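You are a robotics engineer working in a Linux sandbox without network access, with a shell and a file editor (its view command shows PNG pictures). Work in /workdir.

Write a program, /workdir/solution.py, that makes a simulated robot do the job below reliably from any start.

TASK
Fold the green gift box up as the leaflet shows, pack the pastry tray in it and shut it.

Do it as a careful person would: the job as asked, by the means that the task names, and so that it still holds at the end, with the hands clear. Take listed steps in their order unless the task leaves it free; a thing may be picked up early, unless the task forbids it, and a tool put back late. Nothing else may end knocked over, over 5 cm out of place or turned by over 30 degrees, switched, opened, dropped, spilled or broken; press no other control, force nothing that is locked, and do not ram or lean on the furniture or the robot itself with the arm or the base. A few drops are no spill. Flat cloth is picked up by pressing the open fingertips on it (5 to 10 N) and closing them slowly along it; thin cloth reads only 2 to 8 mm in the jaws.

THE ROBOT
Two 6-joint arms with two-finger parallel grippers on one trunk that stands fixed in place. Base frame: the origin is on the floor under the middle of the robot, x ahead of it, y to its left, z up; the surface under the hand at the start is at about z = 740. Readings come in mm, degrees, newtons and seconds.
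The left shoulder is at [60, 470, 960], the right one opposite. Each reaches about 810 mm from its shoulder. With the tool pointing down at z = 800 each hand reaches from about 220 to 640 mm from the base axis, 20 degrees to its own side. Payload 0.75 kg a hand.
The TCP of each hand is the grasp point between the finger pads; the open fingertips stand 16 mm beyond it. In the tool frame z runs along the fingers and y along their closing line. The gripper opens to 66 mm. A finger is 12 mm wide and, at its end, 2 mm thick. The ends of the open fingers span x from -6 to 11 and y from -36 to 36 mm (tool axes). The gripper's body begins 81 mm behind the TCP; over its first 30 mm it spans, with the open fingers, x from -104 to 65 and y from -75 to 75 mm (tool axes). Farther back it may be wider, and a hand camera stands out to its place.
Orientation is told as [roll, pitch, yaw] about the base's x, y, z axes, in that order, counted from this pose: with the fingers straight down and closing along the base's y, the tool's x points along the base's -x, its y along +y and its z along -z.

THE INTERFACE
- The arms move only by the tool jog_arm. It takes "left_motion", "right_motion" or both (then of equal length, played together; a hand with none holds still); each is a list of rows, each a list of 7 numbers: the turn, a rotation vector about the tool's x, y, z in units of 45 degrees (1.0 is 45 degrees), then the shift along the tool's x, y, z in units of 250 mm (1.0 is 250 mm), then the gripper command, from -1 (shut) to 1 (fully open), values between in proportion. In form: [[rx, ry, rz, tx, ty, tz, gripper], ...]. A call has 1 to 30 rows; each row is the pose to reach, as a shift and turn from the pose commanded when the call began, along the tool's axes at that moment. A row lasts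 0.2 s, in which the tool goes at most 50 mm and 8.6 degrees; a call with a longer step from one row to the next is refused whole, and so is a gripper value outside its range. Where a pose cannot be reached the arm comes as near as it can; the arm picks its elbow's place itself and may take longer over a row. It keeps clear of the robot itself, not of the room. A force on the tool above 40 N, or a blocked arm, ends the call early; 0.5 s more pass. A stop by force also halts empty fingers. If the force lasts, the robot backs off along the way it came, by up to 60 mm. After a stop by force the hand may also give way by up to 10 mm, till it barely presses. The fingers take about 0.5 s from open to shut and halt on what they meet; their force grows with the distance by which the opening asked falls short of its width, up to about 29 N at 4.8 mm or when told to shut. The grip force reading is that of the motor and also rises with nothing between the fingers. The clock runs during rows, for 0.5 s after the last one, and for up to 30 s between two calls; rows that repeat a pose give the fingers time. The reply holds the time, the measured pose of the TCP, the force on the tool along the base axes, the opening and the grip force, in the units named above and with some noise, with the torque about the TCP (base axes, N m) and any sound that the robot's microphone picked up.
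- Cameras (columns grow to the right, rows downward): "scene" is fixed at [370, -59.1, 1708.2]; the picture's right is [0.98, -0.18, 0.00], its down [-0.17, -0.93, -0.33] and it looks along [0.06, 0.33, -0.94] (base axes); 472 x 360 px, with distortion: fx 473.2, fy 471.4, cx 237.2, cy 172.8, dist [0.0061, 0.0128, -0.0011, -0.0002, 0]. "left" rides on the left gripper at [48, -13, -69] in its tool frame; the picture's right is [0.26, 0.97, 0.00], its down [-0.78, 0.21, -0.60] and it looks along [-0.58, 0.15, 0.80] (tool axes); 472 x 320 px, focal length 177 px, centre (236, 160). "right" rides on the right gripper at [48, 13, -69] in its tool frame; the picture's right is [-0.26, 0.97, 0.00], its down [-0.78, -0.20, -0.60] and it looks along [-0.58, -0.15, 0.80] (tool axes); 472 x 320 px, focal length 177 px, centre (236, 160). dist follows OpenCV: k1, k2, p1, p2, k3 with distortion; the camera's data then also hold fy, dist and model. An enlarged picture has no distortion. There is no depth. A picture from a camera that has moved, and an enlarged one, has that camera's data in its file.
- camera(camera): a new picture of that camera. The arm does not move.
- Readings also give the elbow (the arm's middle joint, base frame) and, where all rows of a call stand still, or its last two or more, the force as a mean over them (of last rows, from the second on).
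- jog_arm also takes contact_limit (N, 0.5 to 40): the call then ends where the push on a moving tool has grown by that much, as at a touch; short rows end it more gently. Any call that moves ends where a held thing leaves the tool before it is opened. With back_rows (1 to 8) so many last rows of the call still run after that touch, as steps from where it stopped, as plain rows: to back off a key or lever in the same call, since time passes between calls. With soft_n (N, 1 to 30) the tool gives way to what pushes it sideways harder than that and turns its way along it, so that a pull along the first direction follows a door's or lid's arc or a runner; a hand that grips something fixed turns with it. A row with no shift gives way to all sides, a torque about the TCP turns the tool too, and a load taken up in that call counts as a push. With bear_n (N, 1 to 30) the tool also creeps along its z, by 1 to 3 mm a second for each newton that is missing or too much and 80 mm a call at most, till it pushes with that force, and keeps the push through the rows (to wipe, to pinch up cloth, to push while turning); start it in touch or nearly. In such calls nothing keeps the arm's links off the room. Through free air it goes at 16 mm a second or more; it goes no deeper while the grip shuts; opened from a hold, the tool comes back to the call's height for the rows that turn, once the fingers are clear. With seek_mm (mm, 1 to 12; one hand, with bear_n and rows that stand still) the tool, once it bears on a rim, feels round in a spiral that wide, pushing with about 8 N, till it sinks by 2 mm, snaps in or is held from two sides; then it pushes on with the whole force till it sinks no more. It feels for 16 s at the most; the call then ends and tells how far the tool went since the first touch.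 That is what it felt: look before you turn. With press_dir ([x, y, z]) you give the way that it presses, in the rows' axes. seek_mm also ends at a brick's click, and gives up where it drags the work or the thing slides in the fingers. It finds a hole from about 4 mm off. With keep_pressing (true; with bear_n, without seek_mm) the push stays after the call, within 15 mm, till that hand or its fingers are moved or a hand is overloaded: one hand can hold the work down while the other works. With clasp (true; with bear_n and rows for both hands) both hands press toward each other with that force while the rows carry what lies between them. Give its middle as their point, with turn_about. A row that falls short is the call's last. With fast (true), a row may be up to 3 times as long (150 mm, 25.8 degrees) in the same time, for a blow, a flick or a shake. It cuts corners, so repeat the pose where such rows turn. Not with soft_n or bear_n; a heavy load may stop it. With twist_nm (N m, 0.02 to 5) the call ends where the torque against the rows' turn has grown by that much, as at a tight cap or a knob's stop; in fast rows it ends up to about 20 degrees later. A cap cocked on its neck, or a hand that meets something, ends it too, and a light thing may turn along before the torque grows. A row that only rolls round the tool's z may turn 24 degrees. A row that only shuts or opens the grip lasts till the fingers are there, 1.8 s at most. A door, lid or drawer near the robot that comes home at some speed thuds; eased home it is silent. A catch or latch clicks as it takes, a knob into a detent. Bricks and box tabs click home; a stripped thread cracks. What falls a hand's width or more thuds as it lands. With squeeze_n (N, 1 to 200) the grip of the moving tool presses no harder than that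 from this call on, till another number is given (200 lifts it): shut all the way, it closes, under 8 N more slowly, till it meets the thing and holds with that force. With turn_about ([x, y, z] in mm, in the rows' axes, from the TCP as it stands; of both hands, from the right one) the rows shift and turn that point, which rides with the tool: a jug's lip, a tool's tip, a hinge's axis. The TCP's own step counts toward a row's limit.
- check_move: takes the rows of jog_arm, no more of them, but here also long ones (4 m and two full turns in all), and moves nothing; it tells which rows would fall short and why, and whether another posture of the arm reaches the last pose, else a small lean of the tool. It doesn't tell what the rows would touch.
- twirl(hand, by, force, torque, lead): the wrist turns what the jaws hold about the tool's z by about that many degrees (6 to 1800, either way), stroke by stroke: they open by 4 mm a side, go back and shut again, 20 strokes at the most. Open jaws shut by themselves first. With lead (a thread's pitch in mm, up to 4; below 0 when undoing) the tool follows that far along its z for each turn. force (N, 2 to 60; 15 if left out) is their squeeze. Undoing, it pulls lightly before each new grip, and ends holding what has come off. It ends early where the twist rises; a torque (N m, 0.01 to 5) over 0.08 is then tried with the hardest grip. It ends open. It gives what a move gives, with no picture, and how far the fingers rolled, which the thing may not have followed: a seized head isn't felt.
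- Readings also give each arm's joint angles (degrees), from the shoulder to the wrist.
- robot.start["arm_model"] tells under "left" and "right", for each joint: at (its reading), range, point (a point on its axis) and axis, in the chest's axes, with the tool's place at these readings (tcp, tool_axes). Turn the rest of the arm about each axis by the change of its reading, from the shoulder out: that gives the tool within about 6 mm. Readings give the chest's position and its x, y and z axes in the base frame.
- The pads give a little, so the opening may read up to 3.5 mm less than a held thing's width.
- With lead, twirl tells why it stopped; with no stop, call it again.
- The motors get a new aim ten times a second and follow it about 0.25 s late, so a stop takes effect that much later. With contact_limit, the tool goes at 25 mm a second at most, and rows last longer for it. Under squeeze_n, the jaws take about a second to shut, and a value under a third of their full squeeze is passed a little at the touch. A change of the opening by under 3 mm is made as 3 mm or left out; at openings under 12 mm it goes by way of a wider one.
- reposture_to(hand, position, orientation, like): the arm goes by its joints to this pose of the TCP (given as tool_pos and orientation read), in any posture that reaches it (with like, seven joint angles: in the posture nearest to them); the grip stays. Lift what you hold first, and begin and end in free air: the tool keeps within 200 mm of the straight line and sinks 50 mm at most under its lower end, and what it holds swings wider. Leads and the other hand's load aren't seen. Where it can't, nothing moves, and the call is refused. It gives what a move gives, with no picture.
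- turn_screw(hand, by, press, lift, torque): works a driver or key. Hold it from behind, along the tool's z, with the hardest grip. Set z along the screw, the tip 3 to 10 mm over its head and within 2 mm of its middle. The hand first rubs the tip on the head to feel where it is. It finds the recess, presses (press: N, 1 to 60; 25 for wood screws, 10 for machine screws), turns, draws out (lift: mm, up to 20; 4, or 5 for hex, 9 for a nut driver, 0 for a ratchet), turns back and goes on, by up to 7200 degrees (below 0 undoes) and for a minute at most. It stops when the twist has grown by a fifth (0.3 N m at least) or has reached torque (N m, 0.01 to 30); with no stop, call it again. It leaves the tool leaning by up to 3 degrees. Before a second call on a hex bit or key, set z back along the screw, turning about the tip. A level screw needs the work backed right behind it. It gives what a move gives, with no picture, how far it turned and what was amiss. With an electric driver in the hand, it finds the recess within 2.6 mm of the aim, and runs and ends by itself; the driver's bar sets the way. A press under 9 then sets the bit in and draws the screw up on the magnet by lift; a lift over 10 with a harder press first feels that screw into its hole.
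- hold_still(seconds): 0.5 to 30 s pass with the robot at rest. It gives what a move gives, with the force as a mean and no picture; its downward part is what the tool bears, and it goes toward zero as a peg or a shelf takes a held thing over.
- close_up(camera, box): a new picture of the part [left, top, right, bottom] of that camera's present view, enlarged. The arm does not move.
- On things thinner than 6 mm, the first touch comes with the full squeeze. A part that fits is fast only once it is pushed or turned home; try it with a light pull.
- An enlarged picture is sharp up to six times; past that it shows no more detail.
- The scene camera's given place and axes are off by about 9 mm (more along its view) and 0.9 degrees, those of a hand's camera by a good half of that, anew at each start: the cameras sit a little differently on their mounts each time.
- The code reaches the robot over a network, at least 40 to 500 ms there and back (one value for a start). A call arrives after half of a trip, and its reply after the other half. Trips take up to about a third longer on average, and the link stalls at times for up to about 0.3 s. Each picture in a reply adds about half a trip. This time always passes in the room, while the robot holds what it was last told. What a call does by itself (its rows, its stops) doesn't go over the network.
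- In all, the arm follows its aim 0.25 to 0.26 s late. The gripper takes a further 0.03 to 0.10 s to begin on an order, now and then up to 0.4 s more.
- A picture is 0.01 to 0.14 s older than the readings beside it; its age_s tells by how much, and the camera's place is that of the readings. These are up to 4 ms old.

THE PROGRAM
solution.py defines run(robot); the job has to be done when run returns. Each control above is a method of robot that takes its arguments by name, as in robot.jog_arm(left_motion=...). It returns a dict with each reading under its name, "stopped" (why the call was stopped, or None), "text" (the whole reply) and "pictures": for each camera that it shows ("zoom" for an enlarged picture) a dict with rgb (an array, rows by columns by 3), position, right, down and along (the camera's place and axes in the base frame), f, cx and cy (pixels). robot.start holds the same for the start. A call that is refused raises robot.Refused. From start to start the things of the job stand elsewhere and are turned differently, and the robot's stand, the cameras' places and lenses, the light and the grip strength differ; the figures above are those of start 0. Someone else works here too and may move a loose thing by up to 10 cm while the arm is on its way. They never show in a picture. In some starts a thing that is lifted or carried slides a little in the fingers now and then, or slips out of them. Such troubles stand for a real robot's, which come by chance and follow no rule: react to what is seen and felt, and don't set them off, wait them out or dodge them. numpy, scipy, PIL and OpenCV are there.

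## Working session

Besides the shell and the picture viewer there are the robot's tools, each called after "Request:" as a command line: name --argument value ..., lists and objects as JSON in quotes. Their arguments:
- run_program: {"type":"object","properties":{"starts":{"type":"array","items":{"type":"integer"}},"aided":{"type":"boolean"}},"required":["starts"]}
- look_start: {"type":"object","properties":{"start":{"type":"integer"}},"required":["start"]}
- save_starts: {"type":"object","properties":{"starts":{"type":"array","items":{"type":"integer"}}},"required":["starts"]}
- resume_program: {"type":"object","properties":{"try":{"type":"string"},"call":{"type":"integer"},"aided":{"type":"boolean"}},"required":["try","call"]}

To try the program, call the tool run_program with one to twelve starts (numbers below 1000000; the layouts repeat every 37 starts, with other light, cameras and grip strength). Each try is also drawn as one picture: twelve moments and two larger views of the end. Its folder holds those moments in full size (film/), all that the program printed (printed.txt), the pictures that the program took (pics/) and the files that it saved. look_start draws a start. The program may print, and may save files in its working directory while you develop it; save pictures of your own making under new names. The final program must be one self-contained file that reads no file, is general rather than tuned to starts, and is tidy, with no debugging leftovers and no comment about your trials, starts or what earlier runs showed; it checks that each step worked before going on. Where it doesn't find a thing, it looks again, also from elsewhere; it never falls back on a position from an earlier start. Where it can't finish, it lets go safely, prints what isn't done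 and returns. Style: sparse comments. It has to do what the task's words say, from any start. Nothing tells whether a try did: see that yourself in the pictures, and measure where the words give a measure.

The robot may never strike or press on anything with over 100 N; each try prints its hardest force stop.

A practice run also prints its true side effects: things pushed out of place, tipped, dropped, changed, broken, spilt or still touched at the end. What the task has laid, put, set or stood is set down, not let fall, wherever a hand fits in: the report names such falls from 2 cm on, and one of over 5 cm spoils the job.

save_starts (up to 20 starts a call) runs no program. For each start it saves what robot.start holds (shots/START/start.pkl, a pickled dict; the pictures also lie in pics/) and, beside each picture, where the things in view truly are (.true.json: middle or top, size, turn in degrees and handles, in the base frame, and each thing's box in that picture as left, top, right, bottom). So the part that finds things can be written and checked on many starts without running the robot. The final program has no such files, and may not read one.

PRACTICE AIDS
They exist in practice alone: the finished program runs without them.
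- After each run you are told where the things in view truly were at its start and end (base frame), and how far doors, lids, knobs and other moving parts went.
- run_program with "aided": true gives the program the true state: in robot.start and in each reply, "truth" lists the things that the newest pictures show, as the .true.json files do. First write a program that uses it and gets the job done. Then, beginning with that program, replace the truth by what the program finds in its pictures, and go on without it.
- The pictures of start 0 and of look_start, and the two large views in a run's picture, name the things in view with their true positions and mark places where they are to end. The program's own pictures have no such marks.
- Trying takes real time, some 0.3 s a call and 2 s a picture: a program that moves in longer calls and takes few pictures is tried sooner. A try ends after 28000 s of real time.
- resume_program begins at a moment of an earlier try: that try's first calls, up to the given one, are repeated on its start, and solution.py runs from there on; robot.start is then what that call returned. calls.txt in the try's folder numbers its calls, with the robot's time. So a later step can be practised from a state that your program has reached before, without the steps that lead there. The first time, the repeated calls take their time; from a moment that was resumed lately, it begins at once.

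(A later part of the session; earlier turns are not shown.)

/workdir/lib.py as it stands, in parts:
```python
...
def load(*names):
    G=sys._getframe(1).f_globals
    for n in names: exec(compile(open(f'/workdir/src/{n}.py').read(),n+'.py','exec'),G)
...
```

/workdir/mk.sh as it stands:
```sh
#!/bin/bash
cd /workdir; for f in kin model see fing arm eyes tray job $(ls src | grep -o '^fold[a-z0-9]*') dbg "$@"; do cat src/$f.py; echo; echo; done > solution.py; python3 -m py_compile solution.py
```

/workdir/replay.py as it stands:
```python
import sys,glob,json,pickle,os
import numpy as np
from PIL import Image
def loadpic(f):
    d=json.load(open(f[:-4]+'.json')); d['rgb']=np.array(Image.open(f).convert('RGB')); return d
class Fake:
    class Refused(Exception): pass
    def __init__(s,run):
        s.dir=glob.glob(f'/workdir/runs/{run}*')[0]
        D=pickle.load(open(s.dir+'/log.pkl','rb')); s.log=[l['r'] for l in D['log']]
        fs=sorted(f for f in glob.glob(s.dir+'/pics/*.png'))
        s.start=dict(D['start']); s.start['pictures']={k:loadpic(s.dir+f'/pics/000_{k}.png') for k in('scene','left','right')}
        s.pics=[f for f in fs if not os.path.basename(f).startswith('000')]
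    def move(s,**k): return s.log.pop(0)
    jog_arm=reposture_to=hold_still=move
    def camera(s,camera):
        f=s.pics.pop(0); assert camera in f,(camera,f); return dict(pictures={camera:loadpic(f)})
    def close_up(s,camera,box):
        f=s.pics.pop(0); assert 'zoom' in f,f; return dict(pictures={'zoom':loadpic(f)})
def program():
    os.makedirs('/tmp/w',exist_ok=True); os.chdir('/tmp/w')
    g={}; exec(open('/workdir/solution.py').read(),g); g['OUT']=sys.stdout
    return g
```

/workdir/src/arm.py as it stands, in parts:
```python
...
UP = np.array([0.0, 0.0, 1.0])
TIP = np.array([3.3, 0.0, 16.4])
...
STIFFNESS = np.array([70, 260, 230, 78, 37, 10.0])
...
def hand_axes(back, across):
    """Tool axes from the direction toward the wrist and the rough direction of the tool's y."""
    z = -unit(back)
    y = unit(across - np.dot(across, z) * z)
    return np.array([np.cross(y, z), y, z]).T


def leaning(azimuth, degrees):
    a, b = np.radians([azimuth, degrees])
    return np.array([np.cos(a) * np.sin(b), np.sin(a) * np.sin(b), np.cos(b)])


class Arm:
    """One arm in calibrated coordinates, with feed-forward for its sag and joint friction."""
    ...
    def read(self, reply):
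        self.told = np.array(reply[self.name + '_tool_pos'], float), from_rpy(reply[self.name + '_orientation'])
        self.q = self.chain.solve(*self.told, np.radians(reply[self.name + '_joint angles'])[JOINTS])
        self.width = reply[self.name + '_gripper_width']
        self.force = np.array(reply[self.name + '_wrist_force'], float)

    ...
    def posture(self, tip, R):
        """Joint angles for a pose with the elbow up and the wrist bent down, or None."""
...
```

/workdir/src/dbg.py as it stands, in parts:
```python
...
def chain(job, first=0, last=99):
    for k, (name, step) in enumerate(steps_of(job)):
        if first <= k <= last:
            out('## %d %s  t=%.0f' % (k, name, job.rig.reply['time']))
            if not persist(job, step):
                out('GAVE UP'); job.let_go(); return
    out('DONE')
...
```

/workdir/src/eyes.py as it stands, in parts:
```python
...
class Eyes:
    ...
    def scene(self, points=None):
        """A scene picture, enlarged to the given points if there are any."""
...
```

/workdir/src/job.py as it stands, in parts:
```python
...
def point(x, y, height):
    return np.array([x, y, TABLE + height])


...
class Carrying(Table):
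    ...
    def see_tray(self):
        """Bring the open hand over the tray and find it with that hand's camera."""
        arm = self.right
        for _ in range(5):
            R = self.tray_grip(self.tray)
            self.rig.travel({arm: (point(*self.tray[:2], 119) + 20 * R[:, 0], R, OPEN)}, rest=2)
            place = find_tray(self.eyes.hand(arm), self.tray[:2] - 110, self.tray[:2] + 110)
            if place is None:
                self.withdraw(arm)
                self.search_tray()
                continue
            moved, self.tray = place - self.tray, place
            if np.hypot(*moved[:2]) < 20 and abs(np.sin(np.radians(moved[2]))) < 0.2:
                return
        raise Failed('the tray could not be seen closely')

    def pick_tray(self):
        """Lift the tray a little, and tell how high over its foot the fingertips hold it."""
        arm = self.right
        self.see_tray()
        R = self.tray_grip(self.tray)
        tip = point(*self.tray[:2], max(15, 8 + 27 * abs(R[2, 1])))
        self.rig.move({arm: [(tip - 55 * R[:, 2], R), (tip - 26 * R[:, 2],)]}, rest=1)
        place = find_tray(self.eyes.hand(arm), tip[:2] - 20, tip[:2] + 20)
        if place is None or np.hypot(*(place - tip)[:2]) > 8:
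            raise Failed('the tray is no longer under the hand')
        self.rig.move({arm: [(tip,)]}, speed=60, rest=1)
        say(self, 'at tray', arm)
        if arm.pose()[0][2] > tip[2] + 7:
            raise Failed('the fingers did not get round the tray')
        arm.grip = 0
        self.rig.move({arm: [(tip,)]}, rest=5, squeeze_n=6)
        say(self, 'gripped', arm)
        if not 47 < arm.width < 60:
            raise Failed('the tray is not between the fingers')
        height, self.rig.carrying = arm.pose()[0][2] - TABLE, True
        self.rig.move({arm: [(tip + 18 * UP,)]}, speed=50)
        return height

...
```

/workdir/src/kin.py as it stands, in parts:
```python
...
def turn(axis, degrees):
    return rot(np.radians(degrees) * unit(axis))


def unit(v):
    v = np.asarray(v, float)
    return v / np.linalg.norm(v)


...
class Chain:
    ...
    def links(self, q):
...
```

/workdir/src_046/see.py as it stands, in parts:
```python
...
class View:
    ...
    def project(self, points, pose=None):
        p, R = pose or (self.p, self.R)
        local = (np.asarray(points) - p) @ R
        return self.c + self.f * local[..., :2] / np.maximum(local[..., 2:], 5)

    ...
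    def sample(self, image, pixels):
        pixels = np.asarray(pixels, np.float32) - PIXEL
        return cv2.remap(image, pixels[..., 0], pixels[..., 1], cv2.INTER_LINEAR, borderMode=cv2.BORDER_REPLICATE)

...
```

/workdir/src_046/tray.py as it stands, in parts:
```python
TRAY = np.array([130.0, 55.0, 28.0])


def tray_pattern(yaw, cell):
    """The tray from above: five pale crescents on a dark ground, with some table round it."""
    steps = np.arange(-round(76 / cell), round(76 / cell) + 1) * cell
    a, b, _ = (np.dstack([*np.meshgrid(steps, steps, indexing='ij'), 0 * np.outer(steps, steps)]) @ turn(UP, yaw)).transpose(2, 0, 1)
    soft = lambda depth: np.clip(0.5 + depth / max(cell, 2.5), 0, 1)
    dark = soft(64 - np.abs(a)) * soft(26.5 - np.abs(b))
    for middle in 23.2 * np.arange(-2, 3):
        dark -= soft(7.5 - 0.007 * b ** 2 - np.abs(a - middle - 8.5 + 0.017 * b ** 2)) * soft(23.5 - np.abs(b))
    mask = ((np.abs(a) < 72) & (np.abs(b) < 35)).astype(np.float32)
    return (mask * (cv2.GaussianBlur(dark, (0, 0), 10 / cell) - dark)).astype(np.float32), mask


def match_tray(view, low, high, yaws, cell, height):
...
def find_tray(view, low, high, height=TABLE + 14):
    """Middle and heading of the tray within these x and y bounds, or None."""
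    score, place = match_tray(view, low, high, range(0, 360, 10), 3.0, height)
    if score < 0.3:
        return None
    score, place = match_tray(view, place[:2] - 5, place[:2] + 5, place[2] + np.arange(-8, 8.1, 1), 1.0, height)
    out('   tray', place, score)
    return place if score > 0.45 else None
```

View /workdir/v/a.png

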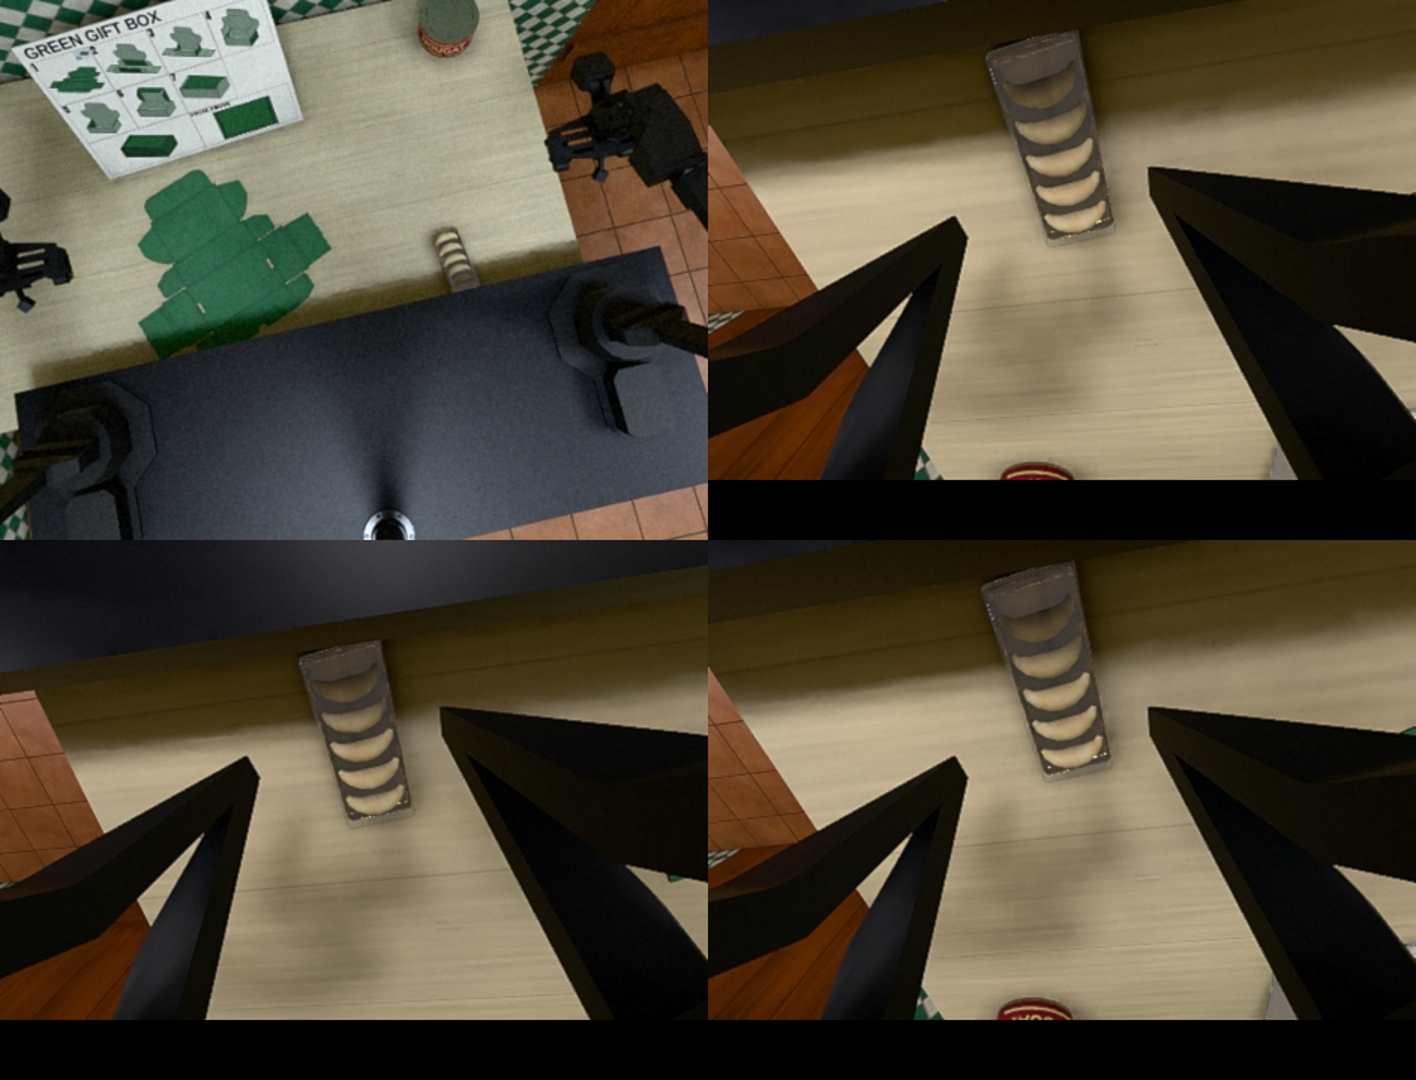

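```bash
cd /workdir && cat > t10.py <<'E'
from replay import *
import cv2
d='/workdir/runs/'
fs=[d+'050_start24/pics/018_right.png',d+'050_start24/pics/016_scene.png']
for r in ['050_start9','050_start14','050_start23','048_start0']:
    L=sorted(glob.glob(d+r+'/pics/*.png'))
    sc=[f for f in L if 'scene' in f][2]; i=L.index(sc)
    fs+=[L[i+1]]
W=np.zeros((360*3,472*4,3),np.uint8)
for k,f in enumerate(fs):
    im=np.array(Image.open(f).convert('RGB')).astype(np.float32)
    b=cv2.GaussianBlur(im,(0,0),1)
    w=np.log((b[...,0]+10)/(b[...,2]+10))
    y,x=(k//2)*360,(k%2)*944
    W[y:y+im.shape[0],x:x+472]=im
    W[y:y+im.shape[0],x+472:x+944]=np.clip(60+w*250,0,255)[...,None]
Image.fromarray(W).save('/workdir/v/a.png')
E
python3 t10.py
```

```text
(no output)
```

View /workdir/v/a.png

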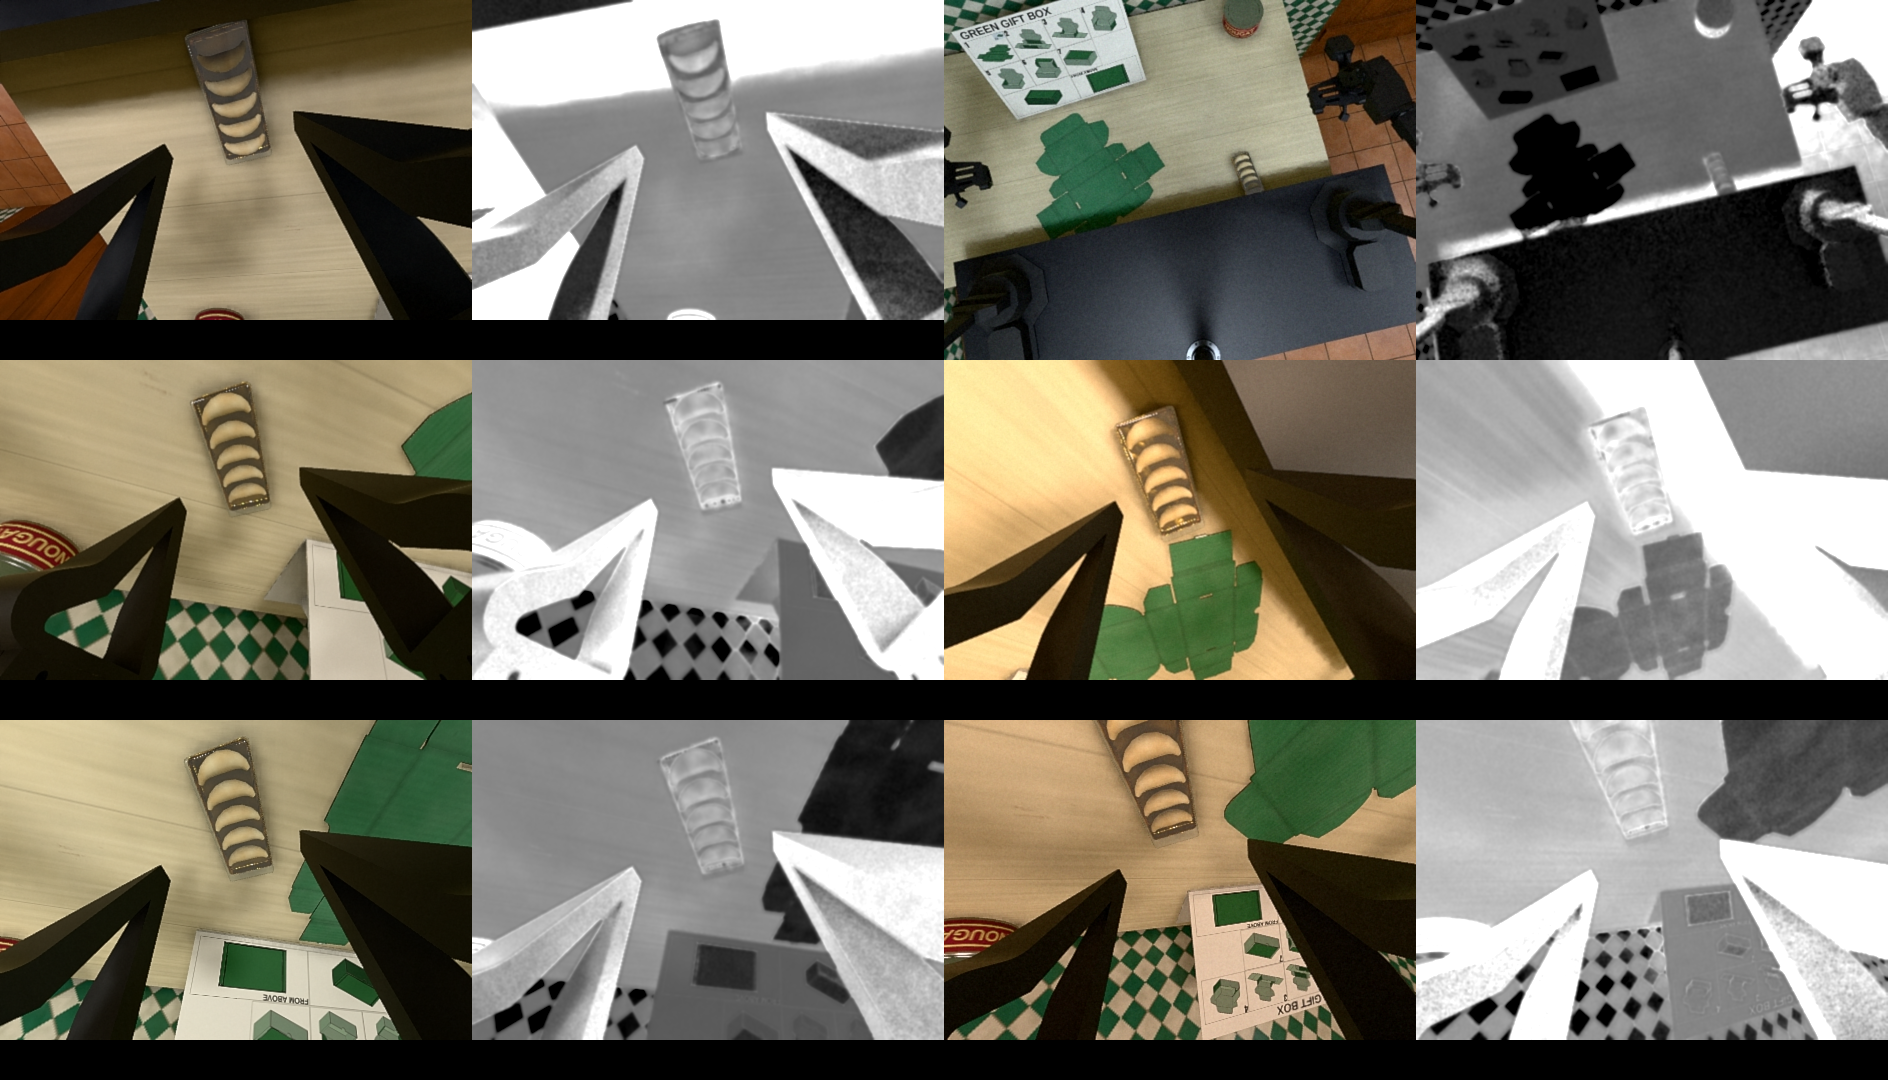

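```bash
cd /workdir && python3 - <<'E'
import re
s=open('src/tray.py').read()
s=s.replace('''TRAY = np.array([130.0, 55.0, 28.0])
''','''PITCH = 23.2
''').replace('in 23.2 * np','in PITCH * np')
s=s.replace('''        return None
    score, place = match_tray(view, place[:2] - 5''','''        return None
    # With one end in shadow the match may be off by a pastry, which leaves its other end on the bare table.
    axes = turn(UP, place[2])[:, :2]
    light = view.sample(view.light, view.project(np.mgrid[-62:63:2, -20:21:2].transpose(1, 2, 0) @ axes.T + [*place[:2], height]))
    bare = [int(np.percentile(end, 25) > 0.75 * np.percentile(light, 90)) for end in (light[:5], light[-5:])]
    RATIO.append([np.percentile(end, 25) / np.percentile(light, 90) for end in (light[:5], light[-5:])])
    place[:2] += PITCH * (bare[0] - bare[1]) * axes[:2, 0]
    score, place = match_tray(view, place[:2] - 5''')
open('src/tray.py','w').write(s)
E
grep -n "TRAY\b" src/*.py | head; ./mk.sh e; ls shots | head -50 | tr '\n' ' '; ls shots/0 shots/0/pics; cat > t11.py <<'E'
from replay import *
g=program(); g['RATIO']=R=[]; g['out']=lambda *a:None
np.set_printoptions(precision=2,suppress=True)
for d in sorted(glob.glob('/workdir/shots/*'),key=lambda d:int(d.split('/')[-1])):
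    f=glob.glob(d+'/pics/*scene.png')[0]
    T=json.load(open(f[:-4]+'.true.json'))
    T=T if isinstance(T,list) else T.get('things',T)
    t=[t for t in T if t['name']=='pastry tray']
    R.clear()
    p=g['find_tray'](g['View'](loadpic(f)),[180,-520],[700,250])
    print(d.split('/')[-1], t and (t[0]['centre'][:2],t[0]['yaw']), None if p is None or not t else (p[:2]-t[0]['centre'][:2]).round(), np.array(R))
E
python3 t11.py
```

```text
0 1 10 11 12 13 14 15 16 17 18 19 2 20 21 22 23 24 25 26 27 28 29 3 30 31 32 33 34 35 36 4 5 6 7 8 9 shots/0:
pics
start.pkl

shots/0/pics:
000_left.json
000_left.png
000_left.true.json
000_right.json
000_right.png
000_right.true.json
000_scene.json
000_scene.png
000_scene.true.json
0 ([541.0, -13.0], -152.0) [-3. -2.] [[0.47 0.64]]
1 ([415.0, -128.0], 23.0) [-18.   2.] [[0.51 0.1 ]]
2 ([494.0, -111.0], -156.0) [10.  7.] [[0.52 0.12]]
3 ([406.0, -260.0], -105.0) [ -7. -10.] [[0.42 0.53]]
4 ([525.0, -12.0], 36.0) [ 8. 13.] [[0.6  0.71]]
5 ([472.0, -222.0], -6.0) [-14. -18.] [[0.47 0.52]]
6 ([325.0, -267.0], 63.0) [-4. 11.] [[0.48 0.54]]
7 ([412.0, -41.0], 122.0) [3. 1.] [[0.55 0.1 ]]
8 ([430.0, -82.0], 155.0) None [[0.14 0.9 ]]
9 ([486.0, -86.0], -147.0) [  7. -22.] [[0.56 0.63]]
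10 ([324.0, -139.0], -107.0) [19. -6.] [[0.49 0.53]]
11 ([467.0, -104.0], -23.0) [-17. -13.] [[0.49 0.54]]
12 ([512.0, -239.0], 4.0) [-17.   9.] [[0.54 0.49]]
13 ([420.0, -227.0], -52.0) [ 3. 10.] [[0.49 0.16]]
14 ([243.0, -284.0], -112.0) [ 23. -12.] [[0.51 0.46]]
15 ([352.0, -213.0], -22.0) [13. 25.] [[0.52 0.21]]
16 ([353.0, -138.0], 175.0) [-17.   2.] [[0.5  0.29]]
17 ([307.0, -222.0], 55.0) [-9.  5.] [[0.49 0.56]]
18 ([484.0, -54.0], 67.0) [  9. -13.] [[0.54 0.62]]
19 ([421.0, -134.0], 47.0) [-21.  17.] [[0.38 0.55]]
20 ([259.0, -122.0], 137.0) [12. 23.] [[0.58 0.49]]
21 ([369.0, -268.0], -15.0) [  3. -13.] [[0.53 0.18]]
22 ([588.0, -165.0], 53.0) [-12. -15.] [[0.6  0.66]]
23 ([408.0, -86.0], -151.0) [-1.  4.] [[0.52 0.16]]
24 ([241.0, -246.0], 7.0) [ 10. -23.] [[0.4  0.93]]
25 ([386.0, -208.0], 76.0) [ -7. -26.] [[0.53 0.04]]
26 ([312.0, -214.0], -165.0) [21. -5.] [[0.44 0.52]]
27 ([465.0, -148.0], -170.0) [-4. 12.] [[0.46 0.14]]
28 ([509.0, -134.0], -32.0) None [[0.24 0.64]]
29 ([456.0, -162.0], -38.0) [-10.  -6.] [[0.52 0.52]]
30 ([306.0, -162.0], -125.0) [13.  3.] [[0.39 0.78]]
31 ([340.0, -120.0], -104.0) [4. 0.] [[0.55 0.56]]
32 ([355.0, -94.0], -111.0) [1. 4.] [[0.5  0.58]]
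33 ([393.0, -46.0], -175.0) [ 9. -8.] [[0.48 0.59]]
34 ([426.0, -73.0], -142.0) [4. 0.] [[0.11 0.26]]
35 ([467.0, -248.0], 74.0) [-2.  9.] [[0.39 0.62]]
36 ([406.0, -191.0], -135.0) None [[0.14 0.69]]
```

```bash
cd /workdir && sed -i 's/> 0.75 \* np.percentile(light, 90)/> 0.8 * np.percentile(light, 90)/' src/tray.py && ./mk.sh e && cat > t12.py <<'E'
from replay import *
g=program(); g['RATIO']=R=[]; g['out']=lambda *a:None
np.set_printoptions(precision=2,suppress=True)
for r,n in [('050_start24',9),('050_start9',4),('050_start14',6),('050_start23',4),('048_start0',4)]:
    L=sorted(glob.glob('/workdir/runs/'+r+'/pics/*.png'))
    i=L.index([f for f in L if 'scene' in f][2])
    for f in L[i:i+n]:
        if 'zoom' in f: continue
        R.clear()
        p=g['find_tray'](g['View'](loadpic(f)),[180,-420],[700,50])
        print(r,f[-13:],p,np.array(R))
E
python3 t12.py
```

```text
050_start24 016_scene.png [ 251.15 -269.03    7.  ] [[0.39 0.89]]
050_start24 018_right.png [ 244. -248.    7.] [[0.41 0.74]]
050_start24 020_right.png [ 244.15 -248.03    7.  ] [[0.37 0.81]]
050_start24 023_right.png [ 243.15 -248.03    7.  ] [[0.37 0.87]]
050_start24 025_right.png [ 244.15 -248.03    7.  ] [[0.37 0.83]]
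050_start24 027_right.png [ 243. -248.    7.] [[0.4  0.73]]
050_start24 035_scene.png [ 251.15 -269.03    7.  ] [[0.4 0.9]]
050_start24 038_scene.png [ 251.15 -269.03    7.  ] [[0.39 0.9 ]]
050_start9 016_scene.png [ 494. -110.  213.] [[0.49 0.64]]
050_start9 018_right.png [482. -91. 211.] [[0.41 0.47]]
050_start9 021_right.png [504.09 -77.4  211.  ] [[0.39 0.82]]
050_start9 033_scene.png [ 489. -364.  270.] [[0.39 0.78]]
050_start14 016_scene.png [ 266. -296.  248.] [[0.52 0.47]]
050_start14 018_right.png [ 248. -276.  252.] [[0.5  0.55]]
050_start14 021_right.png [ 244. -279.  252.] [[0.43 0.65]]
050_start14 033_scene.png [ 510. -340.  268.] [[0.54 0.62]]
050_start14 /036_left.png None []
050_start23 015_scene.png [407. -81. 209.] [[0.51 0.61]]
050_start23 017_right.png [399.09 -86.4  211.  ] [[0.41 0.95]]
050_start23 020_right.png [ 365. -119.  213.] [[0.4  0.79]]
050_start23 032_scene.png [ 479. -326.  269.] [[0.42 0.54]]
048_start0 017_scene.png [537. -14. 207.] [[0.46 0.61]]
048_start0 019_right.png [522. -12. 205.] [[0.38 0.45]]
048_start0 022_right.png None [[0.4  0.97]]
048_start0 034_scene.png None []
```

```bash
cd /workdir && ./lg 050_start9 0 200 | cut -c1-200 | head -70
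```

```text
== runs/050_start9
## 0 find the box t=0
 3 located | 243,219 y-4 | est 248,196 y-3 
 7 survey | 243,219 y-4 | est 243,214 y-2 
 n 3 4 misfit 1.1140719460296986
 13 survey | 243,219 y-4 | est 245,220 y-3 
 n 6 7 misfit 1.47954447716774
## 1 clear the tray away t=13
 tray [488 -83 213] 0.7504374
 tray [490 -86 213] 0.8637995
 tray [491 -86 213] 0.82639253
 27 at tray r[262 -291 18] e[1 0 3] F[-1 0 2] w66 | 243,219 y-4 
 30 gripped r[262 -292 15] e[0 0 0] F[4 3 3] w55 | 243,219 y-4 
 36 set down r[265 -537 15] e[0 -1 1] F[-3 0 6] w55 | 243,219 y-4 
## 2 lay the blank out t=44
 44 located | 243,219 y-4 | est 244,220 y-3 
 47 look 348 0.96 | 243,219 y-4 | est 244,220 y-3 
 !! stopped in row 3 (left hand): the force on the tool passed its limit at 40 N (the readings []
 ** FAILED stopped in row 3 (left hand): the force on the tool passed its limit at 40 N (the readings are from after the stop); the commanded pose is now the mea
 63 located | 248,214 y-4 | est 249,214 y-3 
 63 located | 248,214 y-4 | est 249,214 y-3 
 67 look 351 0.95 | 248,214 y-4 | est 249,214 y-3 
 !! stopped in row 3 (left hand): the force on the tool passed its limit at 40 N (the readings []
 ** FAILED stopped in row 3 (left hand): the force on the tool passed its limit at 40 N (the readings are from after the stop); the commanded pose is now the mea
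 83 located | 253,207 y-3 | est 253,207 y-3 
 83 located | 253,207 y-3 | est 253,207 y-3 
 87 look 354 0.92 | 253,207 y-3 | est 253,207 y-3 
 !! stopped in row 3 (left hand): the force on the tool passed its limit at 40 N (the readings []
 ** FAILED stopped in row 3 (left hand): the force on the tool passed its limit at 40 N (the readings are from after the stop); the commanded pose is now the mea
102 located | 258,196 y-4 | est 259,196 y-3 
102 located | 258,196 y-4 | est 259,196 y-3 
107 look 337 0.92 | 258,196 y-4 | est 259,197 y-3 
114 slid l[82 -185 0] e[5 9 -2] F[-5 10 8] w0 | 303,20 y-3 
120 located | 302,17 y-2 | est 305,18 y-2 
124 look 321 0.90 | 302,17 y-2 | est 305,17 y-2 
133 slid l[-10 154 1] e[3 5 -1 ] F[7 -2 2] w0 r[164 -15 3] e[4 -9 0] F[-6 -10 11] w0 | 343,37 y67
139 located | 343,37 y68 | est 345,38 y68 
143 look 406 0.94 | 343,37 y68 | est 345,38 y68 
149 slid l[108 92 2] e[6 -1 -0] F[1 -6 2] w0 r[28 -175 4] e[-6 -6 0] F[-14 5 11] w0 | 348,15 y84 
155 located | 349,14 y85 | est 351,16 y85 
160 survey | 349,14 y85 | est 351,17 y85 
 n 9 11 misfit 1.608925848303424
166 survey | 349,14 y85 | est 351,17 y85 
 n 12 15 misfit 1.6254463400591637
173 survey | 349,14 y85 | est 351,17 y85 
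 n 15 19 misfit 1.6263523594707698
## 3 raise the front wall t=173
180 look 381 0.94 | 349,14 y85 | est 351,17 y85 
185 holding l[16 -29 1] e[0 -1 -1] F[0 -2 12] w0 | 349,14 y85 
188 bearing r[-73 -28 5] e[0 -0 -0] F[-23 10 6] w66 | 349,15 y85 
191 pried r[-65 -31 30] e[-3 -3 -8] F[-13 2 -5] w66 | 350,16 y85 F=28
195 look 363 0.91 | 351,16 y85 F=9 | est 353,18 y86 F=6
 ** FAILED the front panel stands at only 6 degrees
```

```bash
cd /workdir && python3 - <<'E'
import re
s=open('src/tray.py').read()
a=s.index('    # With one end'); b=s.index('    score, place = match_tray(view, place[:2] - 5')
s=s[:a]+s[b:]
s+='''

def same_tray(place, other, gap):
    """Whether two finds agree; with an end in shadow they may differ by one pastry along the tray."""
    along, across = (other - place)[:2] @ turn(UP, place[2])[:2, :2]
    return abs(along) < PITCH + 6 and abs(across) < gap and abs(np.sin(np.radians(other[2] - place[2]))) < 0.2
'''
open('src/tray.py','w').write(s)
s=open('src/job.py').read()
s=s.replace('''            moved, self.tray = place - self.tray, place
            if np.hypot(*moved[:2]) < 20 and abs(np.sin(np.radians(moved[2]))) < 0.2:
                return
''','''            before, self.tray = self.tray, place
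            if same_tray(before, place, 20):
                return
''').replace("if place is None or np.hypot(*(place - tip)[:2]) > 8:","if place is None or not same_tray(self.tray, place, 7):")
open('src/job.py','w').write(s)
E
cat an4.py; python3 - <<'E'
import pickle,numpy as np
np.set_printoptions(precision=1,suppress=True,linewidth=200)
D=pickle.load(open('/workdir/runs/050_start9/log.pkl','rb'))
for l in D['log']:
    r=l['r']
    if 44<r['time']<116: print(r['time'],r['left_tool_pos'],r['left_orientation'],r['left_wrist_force'],r['left_joint angles'],(r['stopped'] or '')[:20])
E
```

```text
from lib import *
import glob
load('kin','model','see','fing','arm')
run=glob.glob(f'runs/{sys.argv[1]}*')[0]; D=pickle.load(open(run+'/log.pkl','rb'))
name=sys.argv[2]
st=dict(D['start'])
arm=Arm(name,st)
for l in D['log']:
    r=l['r']
    if not float(sys.argv[3])<=r['time']<=float(sys.argv[4]): continue
    s=l['state']['arms'][name]; vars(arm).update(s)
    qc=arm.chain.solve(*arm.cmd,arm.q)
    d=np.degrees(qc-arm.q-arm.sag(arm.q))
    tcp,tool,points,axes=arm.chain.links(arm.q)
    J=np.cross(axes,tcp+tool@TIP-points)/1000
    print('%.1f'%r['time'],'defl',d,'way',arm.way.round(1),'ff',np.degrees(J@arm.push/STIFFNESS),'F',arm.force.round(0))
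print(np.degrees(arm.q)); print(J); print('C mm/N',1000*J.T@(J/STIFFNESS[:,None]))
44.5 [334.9, 425.2, 989.9] [-3.0, -0.8, 0.5] [1.1, -0.4, -1.4] [7.2, -14.2, 0.0, 118.9, 3.0, 74.2, 6.8] 
47.9 [277.3, 221.7, 815.5] [-11.6, 0.6, 2.0] [1.5, -0.1, 3.2] [43.6, 10.4, 0.0, 130.6, 16.3, 32.1, 32.3] 
49.9 [278.2, 223.2, 776.0] [-11.2, 0.3, 2.1] [2.2, -0.7, 2.6] [43.7, 17.3, 0.0, 131.6, 19.7, 24.6, 28.2] 
51.6 [278.0, 223.9, 759.3] [-11.2, 0.4, 2.1] [1.7, -0.3, 12.9] [43.6, 20.4, 0.0, 131.7, 22.4, 21.6, 25.3] 
52.9 [283.4, 214.5, 759.8] [-10.9, 1.1, 2.5] [4.5, -5.9, -0.9] [44.0, 21.6, 0.0, 129.0, 21.1, 23.7, 27.6] stopped in row 3 (le
54.3 [283.3, 215.3, 759.6] [-10.7, 1.1, 2.6] [1.3, -2.9, -0.4] [44.0, 21.6, 0.0, 129.0, 20.7, 23.7, 28.0] 
55.6 [282.4, 216.3, 759.7] [-10.7, 1.1, 2.6] [4.6, -4.8, -1.8] [44.0, 21.5, 0.0, 129.2, 20.6, 23.7, 28.0] 
57.6 [281.1, 227.0, 838.7] [-10.7, 1.7, 2.2] [-0.8, -0.3, -5.1] [42.4, 7.1, 0.0, 128.8, 14.2, 38.6, 34.0] 
58.6 [281.1, 227.1, 838.9] [-10.7, 1.7, 2.2] [-0.9, 0.0, -4.9] [42.4, 7.1, 0.0, 128.7, 14.2, 38.7, 34.0] 
59.5 [281.4, 227.0, 839.1] [-10.7, 1.6, 2.2] [-1.3, 0.2, -4.8] [42.4, 7.1, 0.0, 128.7, 14.2, 38.7, 34.0] 
62.3 [332.9, 428.5, 985.6] [-2.4, 0.0, 0.6] [6.9, -1.9, 2.1] [6.9, -13.9, 0.0, 119.4, 2.5, 74.3, 6.8] 
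63.3 [332.8, 427.1, 985.8] [-2.8, -0.1, 0.7] [-2.6, 1.5, -0.4] [6.9, -14.0, 0.0, 119.5, 2.9, 74.1, 6.8] 
67.6 [284.4, 216.6, 816.4] [-11.5, 0.7, 2.3] [-0.1, -0.1, 2.7] [43.4, 11.4, 0.0, 128.7, 15.8, 33.1, 33.0] 
69.6 [286.1, 218.1, 775.1] [-11.1, 0.3, 2.3] [2.4, -0.5, 3.2] [43.4, 18.5, 0.0, 129.5, 18.9, 25.4, 29.0] 
71.4 [285.3, 218.9, 759.0] [-11.3, 0.2, 2.2] [3.5, -0.3, 14.7] [43.4, 21.3, 0.0, 129.9, 21.6, 22.4, 26.0] 
72.7 [289.4, 209.1, 759.6] [-10.8, 1.2, 2.8] [3.9, -5.3, -0.2] [43.9, 22.5, 0.0, 127.0, 20.0, 24.8, 29.0] stopped in row 3 (le
74.0 [289.3, 209.2, 759.5] [-10.8, 1.2, 3.0] [3.8, -5.9, 0.2] [43.9, 22.5, 0.0, 127.1, 20.2, 24.7, 29.0] 
75.4 [288.8, 210.2, 759.7] [-10.8, 1.0, 3.2] [4.4, -5.3, -2.4] [43.9, 22.3, 0.0, 127.4, 20.1, 24.3, 29.3] 
77.3 [286.4, 219.0, 839.0] [-11.0, 1.7, 2.3] [-1.3, 0.1, -4.8] [42.7, 8.4, 0.0, 126.9, 14.3, 39.0, 34.4] 
78.3 [286.5, 219.0, 839.2] [-11.0, 1.7, 2.3] [-0.5, 0.6, -5.4] [42.7, 8.4, 0.0, 126.8, 14.3, 39.0, 34.4] 
79.2 [286.7, 218.9, 839.5] [-11.0, 1.7, 2.3] [-1.6, 0.5, -3.9] [42.7, 8.4, 0.0, 126.8, 14.3, 39.0, 34.4] 
82.0 [332.0, 428.2, 987.7] [-2.4, 0.1, 0.2] [7.6, -1.4, 1.1] [7.1, -14.1, 0.0, 119.2, 2.5, 74.8, 6.6] 
83.0 [334.7, 427.0, 987.3] [-2.6, -0.6, 0.6] [1.0, 0.3, 2.3] [7.1, -14.1, 0.0, 119.2, 2.6, 74.0, 6.9] 
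87.5 [287.9, 210.5, 813.5] [-11.7, 0.7, 2.3] [2.4, 0.1, 3.3] [43.7, 12.8, 0.0, 127.4, 16.1, 32.9, 33.1] 
89.5 [289.4, 211.2, 773.5] [-11.3, 0.3, 2.2] [1.6, -0.9, 3.1] [43.8, 19.6, 0.0, 128.0, 18.9, 25.7, 29.4] 
91.2 [289.5, 211.3, 759.1] [-11.4, 0.3, 2.2] [3.4, -1.5, 13.0] [43.7, 22.1, 0.0, 128.1, 21.1, 23.1, 27.0] 
92.5 [295.2, 197.9, 759.7] [-11.0, 1.2, 2.4] [3.4, -5.6, -0.6] [44.5, 23.8, 0.0, 124.4, 19.5, 25.9, 29.8] stopped in row 3 (le
93.9 [295.4, 198.7, 759.3] [-10.9, 1.1, 2.3] [4.4, -4.6, -0.8] [44.5, 23.7, 0.0, 124.5, 19.3, 25.8, 29.9] 
95.3 [294.8, 199.1, 759.2] [-11.0, 1.1, 2.3] [3.3, -6.2, 0.3] [44.5, 23.6, 0.0, 124.8, 19.4, 25.6, 29.7] 
97.2 [292.3, 209.9, 839.6] [-10.7, 1.6, 2.2] [-0.5, -0.5, -6.1] [43.3, 9.9, 0.0, 124.4, 13.5, 40.0, 35.6] 
98.2 [292.5, 209.9, 840.0] [-10.7, 1.6, 2.1] [-0.9, 0.3, -5.6] [43.3, 9.9, 0.0, 124.3, 13.5, 40.0, 35.6] 
99.2 [293.0, 209.9, 840.2] [-10.7, 1.5, 2.2] [0.1, -0.6, -5.2] [43.3, 9.8, 0.0, 124.3, 13.5, 40.0, 35.6] 
101.9 [333.0, 427.8, 986.0] [-2.3, 0.1, 0.3] [6.3, -2.0, 1.0] [7.1, -13.7, 0.0, 119.2, 2.4, 74.4, 6.7] 
102.9 [335.1, 427.0, 986.2] [-2.6, -0.4, 0.6] [4.2, 0.2, 1.4] [7.1, -13.7, 0.0, 119.2, 2.6, 73.9, 7.0] 
107.4 [290.8, 197.9, 815.3] [-11.4, 0.8, 2.0] [1.7, 0.0, 3.3] [45.0, 14.0, 0.0, 124.7, 14.9, 34.4, 35.2] 
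109.4 [291.8, 198.3, 775.1] [-11.4, 0.7, 1.8] [0.1, -1.4, 3.0] [44.9, 20.7, 0.0, 125.4, 18.3, 27.3, 30.9] 
111.1 [291.7, 199.3, 759.1] [-11.3, 0.4, 1.8] [-0.5, 0.1, 11.6] [44.9, 23.2, 0.0, 125.7, 19.8, 24.3, 29.1] 
114.7 [335.6, 10.2, 758.0] [-10.6, 1.6, 2.0] [-4.3, 10.7, 8.4] [56.5, 46.6, 0.0, 77.6, 9.4, 47.9, 52.8] 
```

```bash
cd /workdir && ./mk.sh e && cat > d8.py <<'E'
from replay import *
g=program(); globals().update(g)
st=pickle.load(open('/workdir/shots/0/start.pkl','rb'))
arm=Arm('left',st)
for tip in [(278,223),(278,280),(330,280),(400,250),(300,120),(335,10),(400,0)]:
    tip=point(*tip,3); d=unit(point(358,0,3)+[0,-1,0]-tip) if tip[1]>50 else -Y
    s=''
    for lean in -30,-20,-10,0,10,20,30:
        R=hand_axes(leaning(90,lean),Y); q=arm.posture(tip,R)
        if q is None: s+='   %3d: ---      '%lean; continue
        tcp,tool,points,axes=arm.chain.links(q)
        J=np.cross(axes,tcp+tool@TIP-points)/1000
        C=1000*J.T@(J/STIFFNESS[:,None])
        s+='   %3d: %.2f/%.2f'%(lean,(C@d)[2]/C[2,2],C[2,2])
    print(tip[:2],s)
E
python3 d8.py; grep -h "slid" runs/04[5-9]*/log.txt runs/050*/log.txt | cut -c1-150
```

```text
[278. 223.]    -30: -0.12/0.74   -20: 0.17/0.61   -10: 0.62/0.53     0: 1.03/0.53    10: 1.14/0.54    20: 0.97/0.54    30: 1.00/0.69
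[278. 280.]    -30: -0.28/0.62   -20: 0.04/0.49   -10: 0.59/0.41     0: 1.06/0.40    10: 1.08/0.41    20: 0.99/0.43    30: 1.05/0.59
[330. 280.]    -30: -0.18/0.72   -20: 0.08/0.60   -10: 0.45/0.53     0: 0.72/0.53    10: 0.70/0.53    20: 0.66/0.54    30: 0.78/0.66
[400. 250.]    -30: -0.09/0.96   -20: 0.05/0.85   -10: 0.23/0.80     0: 0.35/0.80    10: 0.33/0.81    20: 0.30/0.81    30: 0.40/0.86
[300. 120.]    -30: 0.07/1.08   -20: 0.27/0.95   -10: 0.55/0.88     0: 0.82/0.88    10: 0.97/0.92    20: 0.93/0.92    30: 0.78/0.95
[335.  10.]    -30: ---         -20: ---         -10: 0.35/1.40     0: 0.52/1.41    10: 0.62/1.46    20: 0.63/1.52    30: 0.55/1.49
[400.   0.]    -30: ---         -20: ---         -10: ---           0: 0.42/1.65    10: 0.51/1.71    20: 0.53/1.77    30: 0.48/1.77
101.3 slid l[ 135.5 -203.4    3.3] e[ 4.8 11.3  0.4] F[-12   9  10] w0 | box 381,29,741 y-25 t0 tray 482,-327,754 y-90 t0 
123.6 slid l[-141.8   87.6    2.2] e[ 5.4 24.4 -3.1] F[ 6 13  9] w0 r[ 40.5 -89.   -2.2] e[-8.7 -3.8 -5.1] F[ -5 -10   7] w0 | box 430,-46,741 y-3 t0 
145.3 slid l[-159.6  202.2    2.1] e[ 5.5 13.7 -3.3] F[7 2 3] w0 r[123.5  55.5  -1.8] e[  4.6 -11.6  -7.2] F[ -8 -11   9] w0 | box 400,56,741 y68 t0 t
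164.4 slid l[ 69.7 145.8   0.7] e[20.4 -2.9 -2.3] F[17  8 17] w0 r[   6.  -165.5   -1.6] e[-9.5 -7.2 -7. ] F[-10   4  10] w0 | box 395,36,742 y78 t0 
183.1 slid l[ 92.3 129.    3.5] e[ 8.8 -8.6  0.6] F[ 9  2 12] w0 r[   4.1 -163.5   -1.7] e[-4.7 -1.4 -7.1] F[ 0 -3  5] w0 | box 392,8,742 y90 t0 
 49.9 slid l[-22.3 -74.8   1.2] e[ 9.   4.6 -1.7] F[ 3 12 11] w0 | box 325,20,741 y35 t0 tray 483,-327,754 y-90 t0 
 66.3 slid l[ 62.5 150.8   1.7] e[ 4.2  2.1 -1.2] F[ 4 -6  1] w0 r[ 142.4 -122.7    2.4] e[ -1.8 -15.2  -2.1] F[-14  -5  10] w0 | box 336,17,742 y82 t
 86.6 slid l[ 21.3 150.4   5.2] e[9.5 2.4 2.3] F[ 8 -2  5] w0 r[162.6 -40.7   8. ] e[ 4.1 -7.   4.4] F[-12 -12  15] w0 | box 363,33,741 y75 t0 tray 49
102.9 slid l[130.6  76.5   5.2] e[ 8.  -7.   2.3] F[ 1 -8  4] w0 r[  19.9 -173.5    9.1] e[-5.4 -4.9  4.6] F[-14   7  13] w0 | box 368,16,742 y87 t0 t
 59.8 slid l[ 136.1 -201.4    3.9] e[ 4.3 14.1  0.9] F[-13   9  12] w0 | box 384,28,741 y-26 t0 tray 485,-327,754 y-89 t0 
 81.9 slid l[-117.9  115.9    5.3] e[ 1.9  9.4 -0.1] F[7 2 3] w0 r[114.9  28.5   0.4] e[11.9 -8.3 -3.2] F[ -4 -16   9] w0 | box 368,30,742 y72 t0 tray
100.3 slid l[127.4  81.4   3.8] e[ 7.2 -5.   0.8] F[ 0 -8  3] w0 r[  26.7 -173.9    2.5] e[-6.8 -4.3 -2.9] F[-13   5  12] w0 | box 374,14,742 y87 t0 
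 46.1 slid l[-72.8  20.    5.7] e[  9.9 -15.1   2.7] F[12  3 13] w0 | box 385,20,741 y92 t0 tray 479,-330,754 y-91 t0 
 59.6 slid l[159.5  53.9   4.6] e[ 3.9 -6.1  1.7] F[-3 -7  2] w0 r[ -10.2 -152.6    3.9] e[-0.1  0.9 -1.5] F[ 10 -12   2] w0 | box 369,5,742 y91 t0 tr
 55.1 slid l[  97.  -209.1    0. ] e[ 3.8  8.6 -2.9] F[-5 11 10] w0 | box 298,24,741 y-3 t0 tray 476,-333,754 y-90 t0 
 73.5 slid l[ -8.6 148.    1.7] e[ 2.7  4.7 -1.3] F[ 6 -2  2] w0 r[170.3 -17.9   3.7] e[ 5.3 -8.   0.1] F[ -9 -13  12] w0 | box 342,31,742 y69 t0 tray
 90.0 slid l[114.8  88.4   2. ] e[ 6.6 -2.3 -1. ] F[ 1 -6  0] w0 r[  25.  -176.6    4.7] e[-7.3 -7.9  0.1] F[-14   5  12] w0 | box 347,11,742 y85 t0 t
 54.3 slid l[-54.2 110.1   4.9] e[3.  7.6 0.3] F[7 2 0] w0 r[109.6  81.5   2.3] e[11.3 -6.3 -1.3] F[ -1 -16  11] w0 | box 369,37,741 y44 t0 tray 487,-
 70.7 slid l[ 68.8 126.3   3.1] e[ 6.4 -0.9  0.2] F[ 3 -4  4] w0 r[  98.9 -154.1    3.1] e[ -4.5 -14.4  -1.4] F[-16  -2  12] w0 | box 374,20,742 y81 t
 86.4 slid l[147.3  68.1   3.3] e[ 6.7 -5.1  0.4] F[ 1 -7  2] w0 r[   8.8 -169.4    4. ] e[-7.5 -2.8 -1.4] F[-11   6  11] w0 | box 374,11,742 y88 t0 t
 46.7 slid l[-73.2  19.9   5.6] e[  9.5 -15.2   2.6] F[13  3 14] w0 | box 384,20,741 y91 t0 tray 481,-330,754 y-90 t0 
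114.7 slid l[  82.6 -185.2    0.2] e[ 5.   9.4 -2.7] F[-5 10  8] w0 | box 303,20,741 y-3 t0 tray 476,-332,754 y-90 t0 
133.3 slid l[-10.5 154.6   1.9] e[ 3.5  5.  -1. ] F[ 7 -2  2] w0 r[164.7 -15.    3.9] e[ 4.7 -9.   0.3] F[ -6 -10  11] w0 | box 343,37,741 y67 t0 tray
149.8 slid l[108.2  92.3   2.1] e[ 6.3 -1.  -0.8] F[ 1 -6  2] w0 r[  28.2 -175.1    4.7] e[-6.2 -6.8  0.2] F[-14   5  11] w0 | box 348,15,742 y84 t0 t
227.2 slid l[149.5  65.6   2. ] e[ 4.7 -2.6 -0.9] F[-2 -6  3] w0 r[  -1.5 -162.3    4.2] e[-3.5 -1.1 -0.3] F[ 10 -11   3] w0 | box 345,4,742 y89 t0 tr
```

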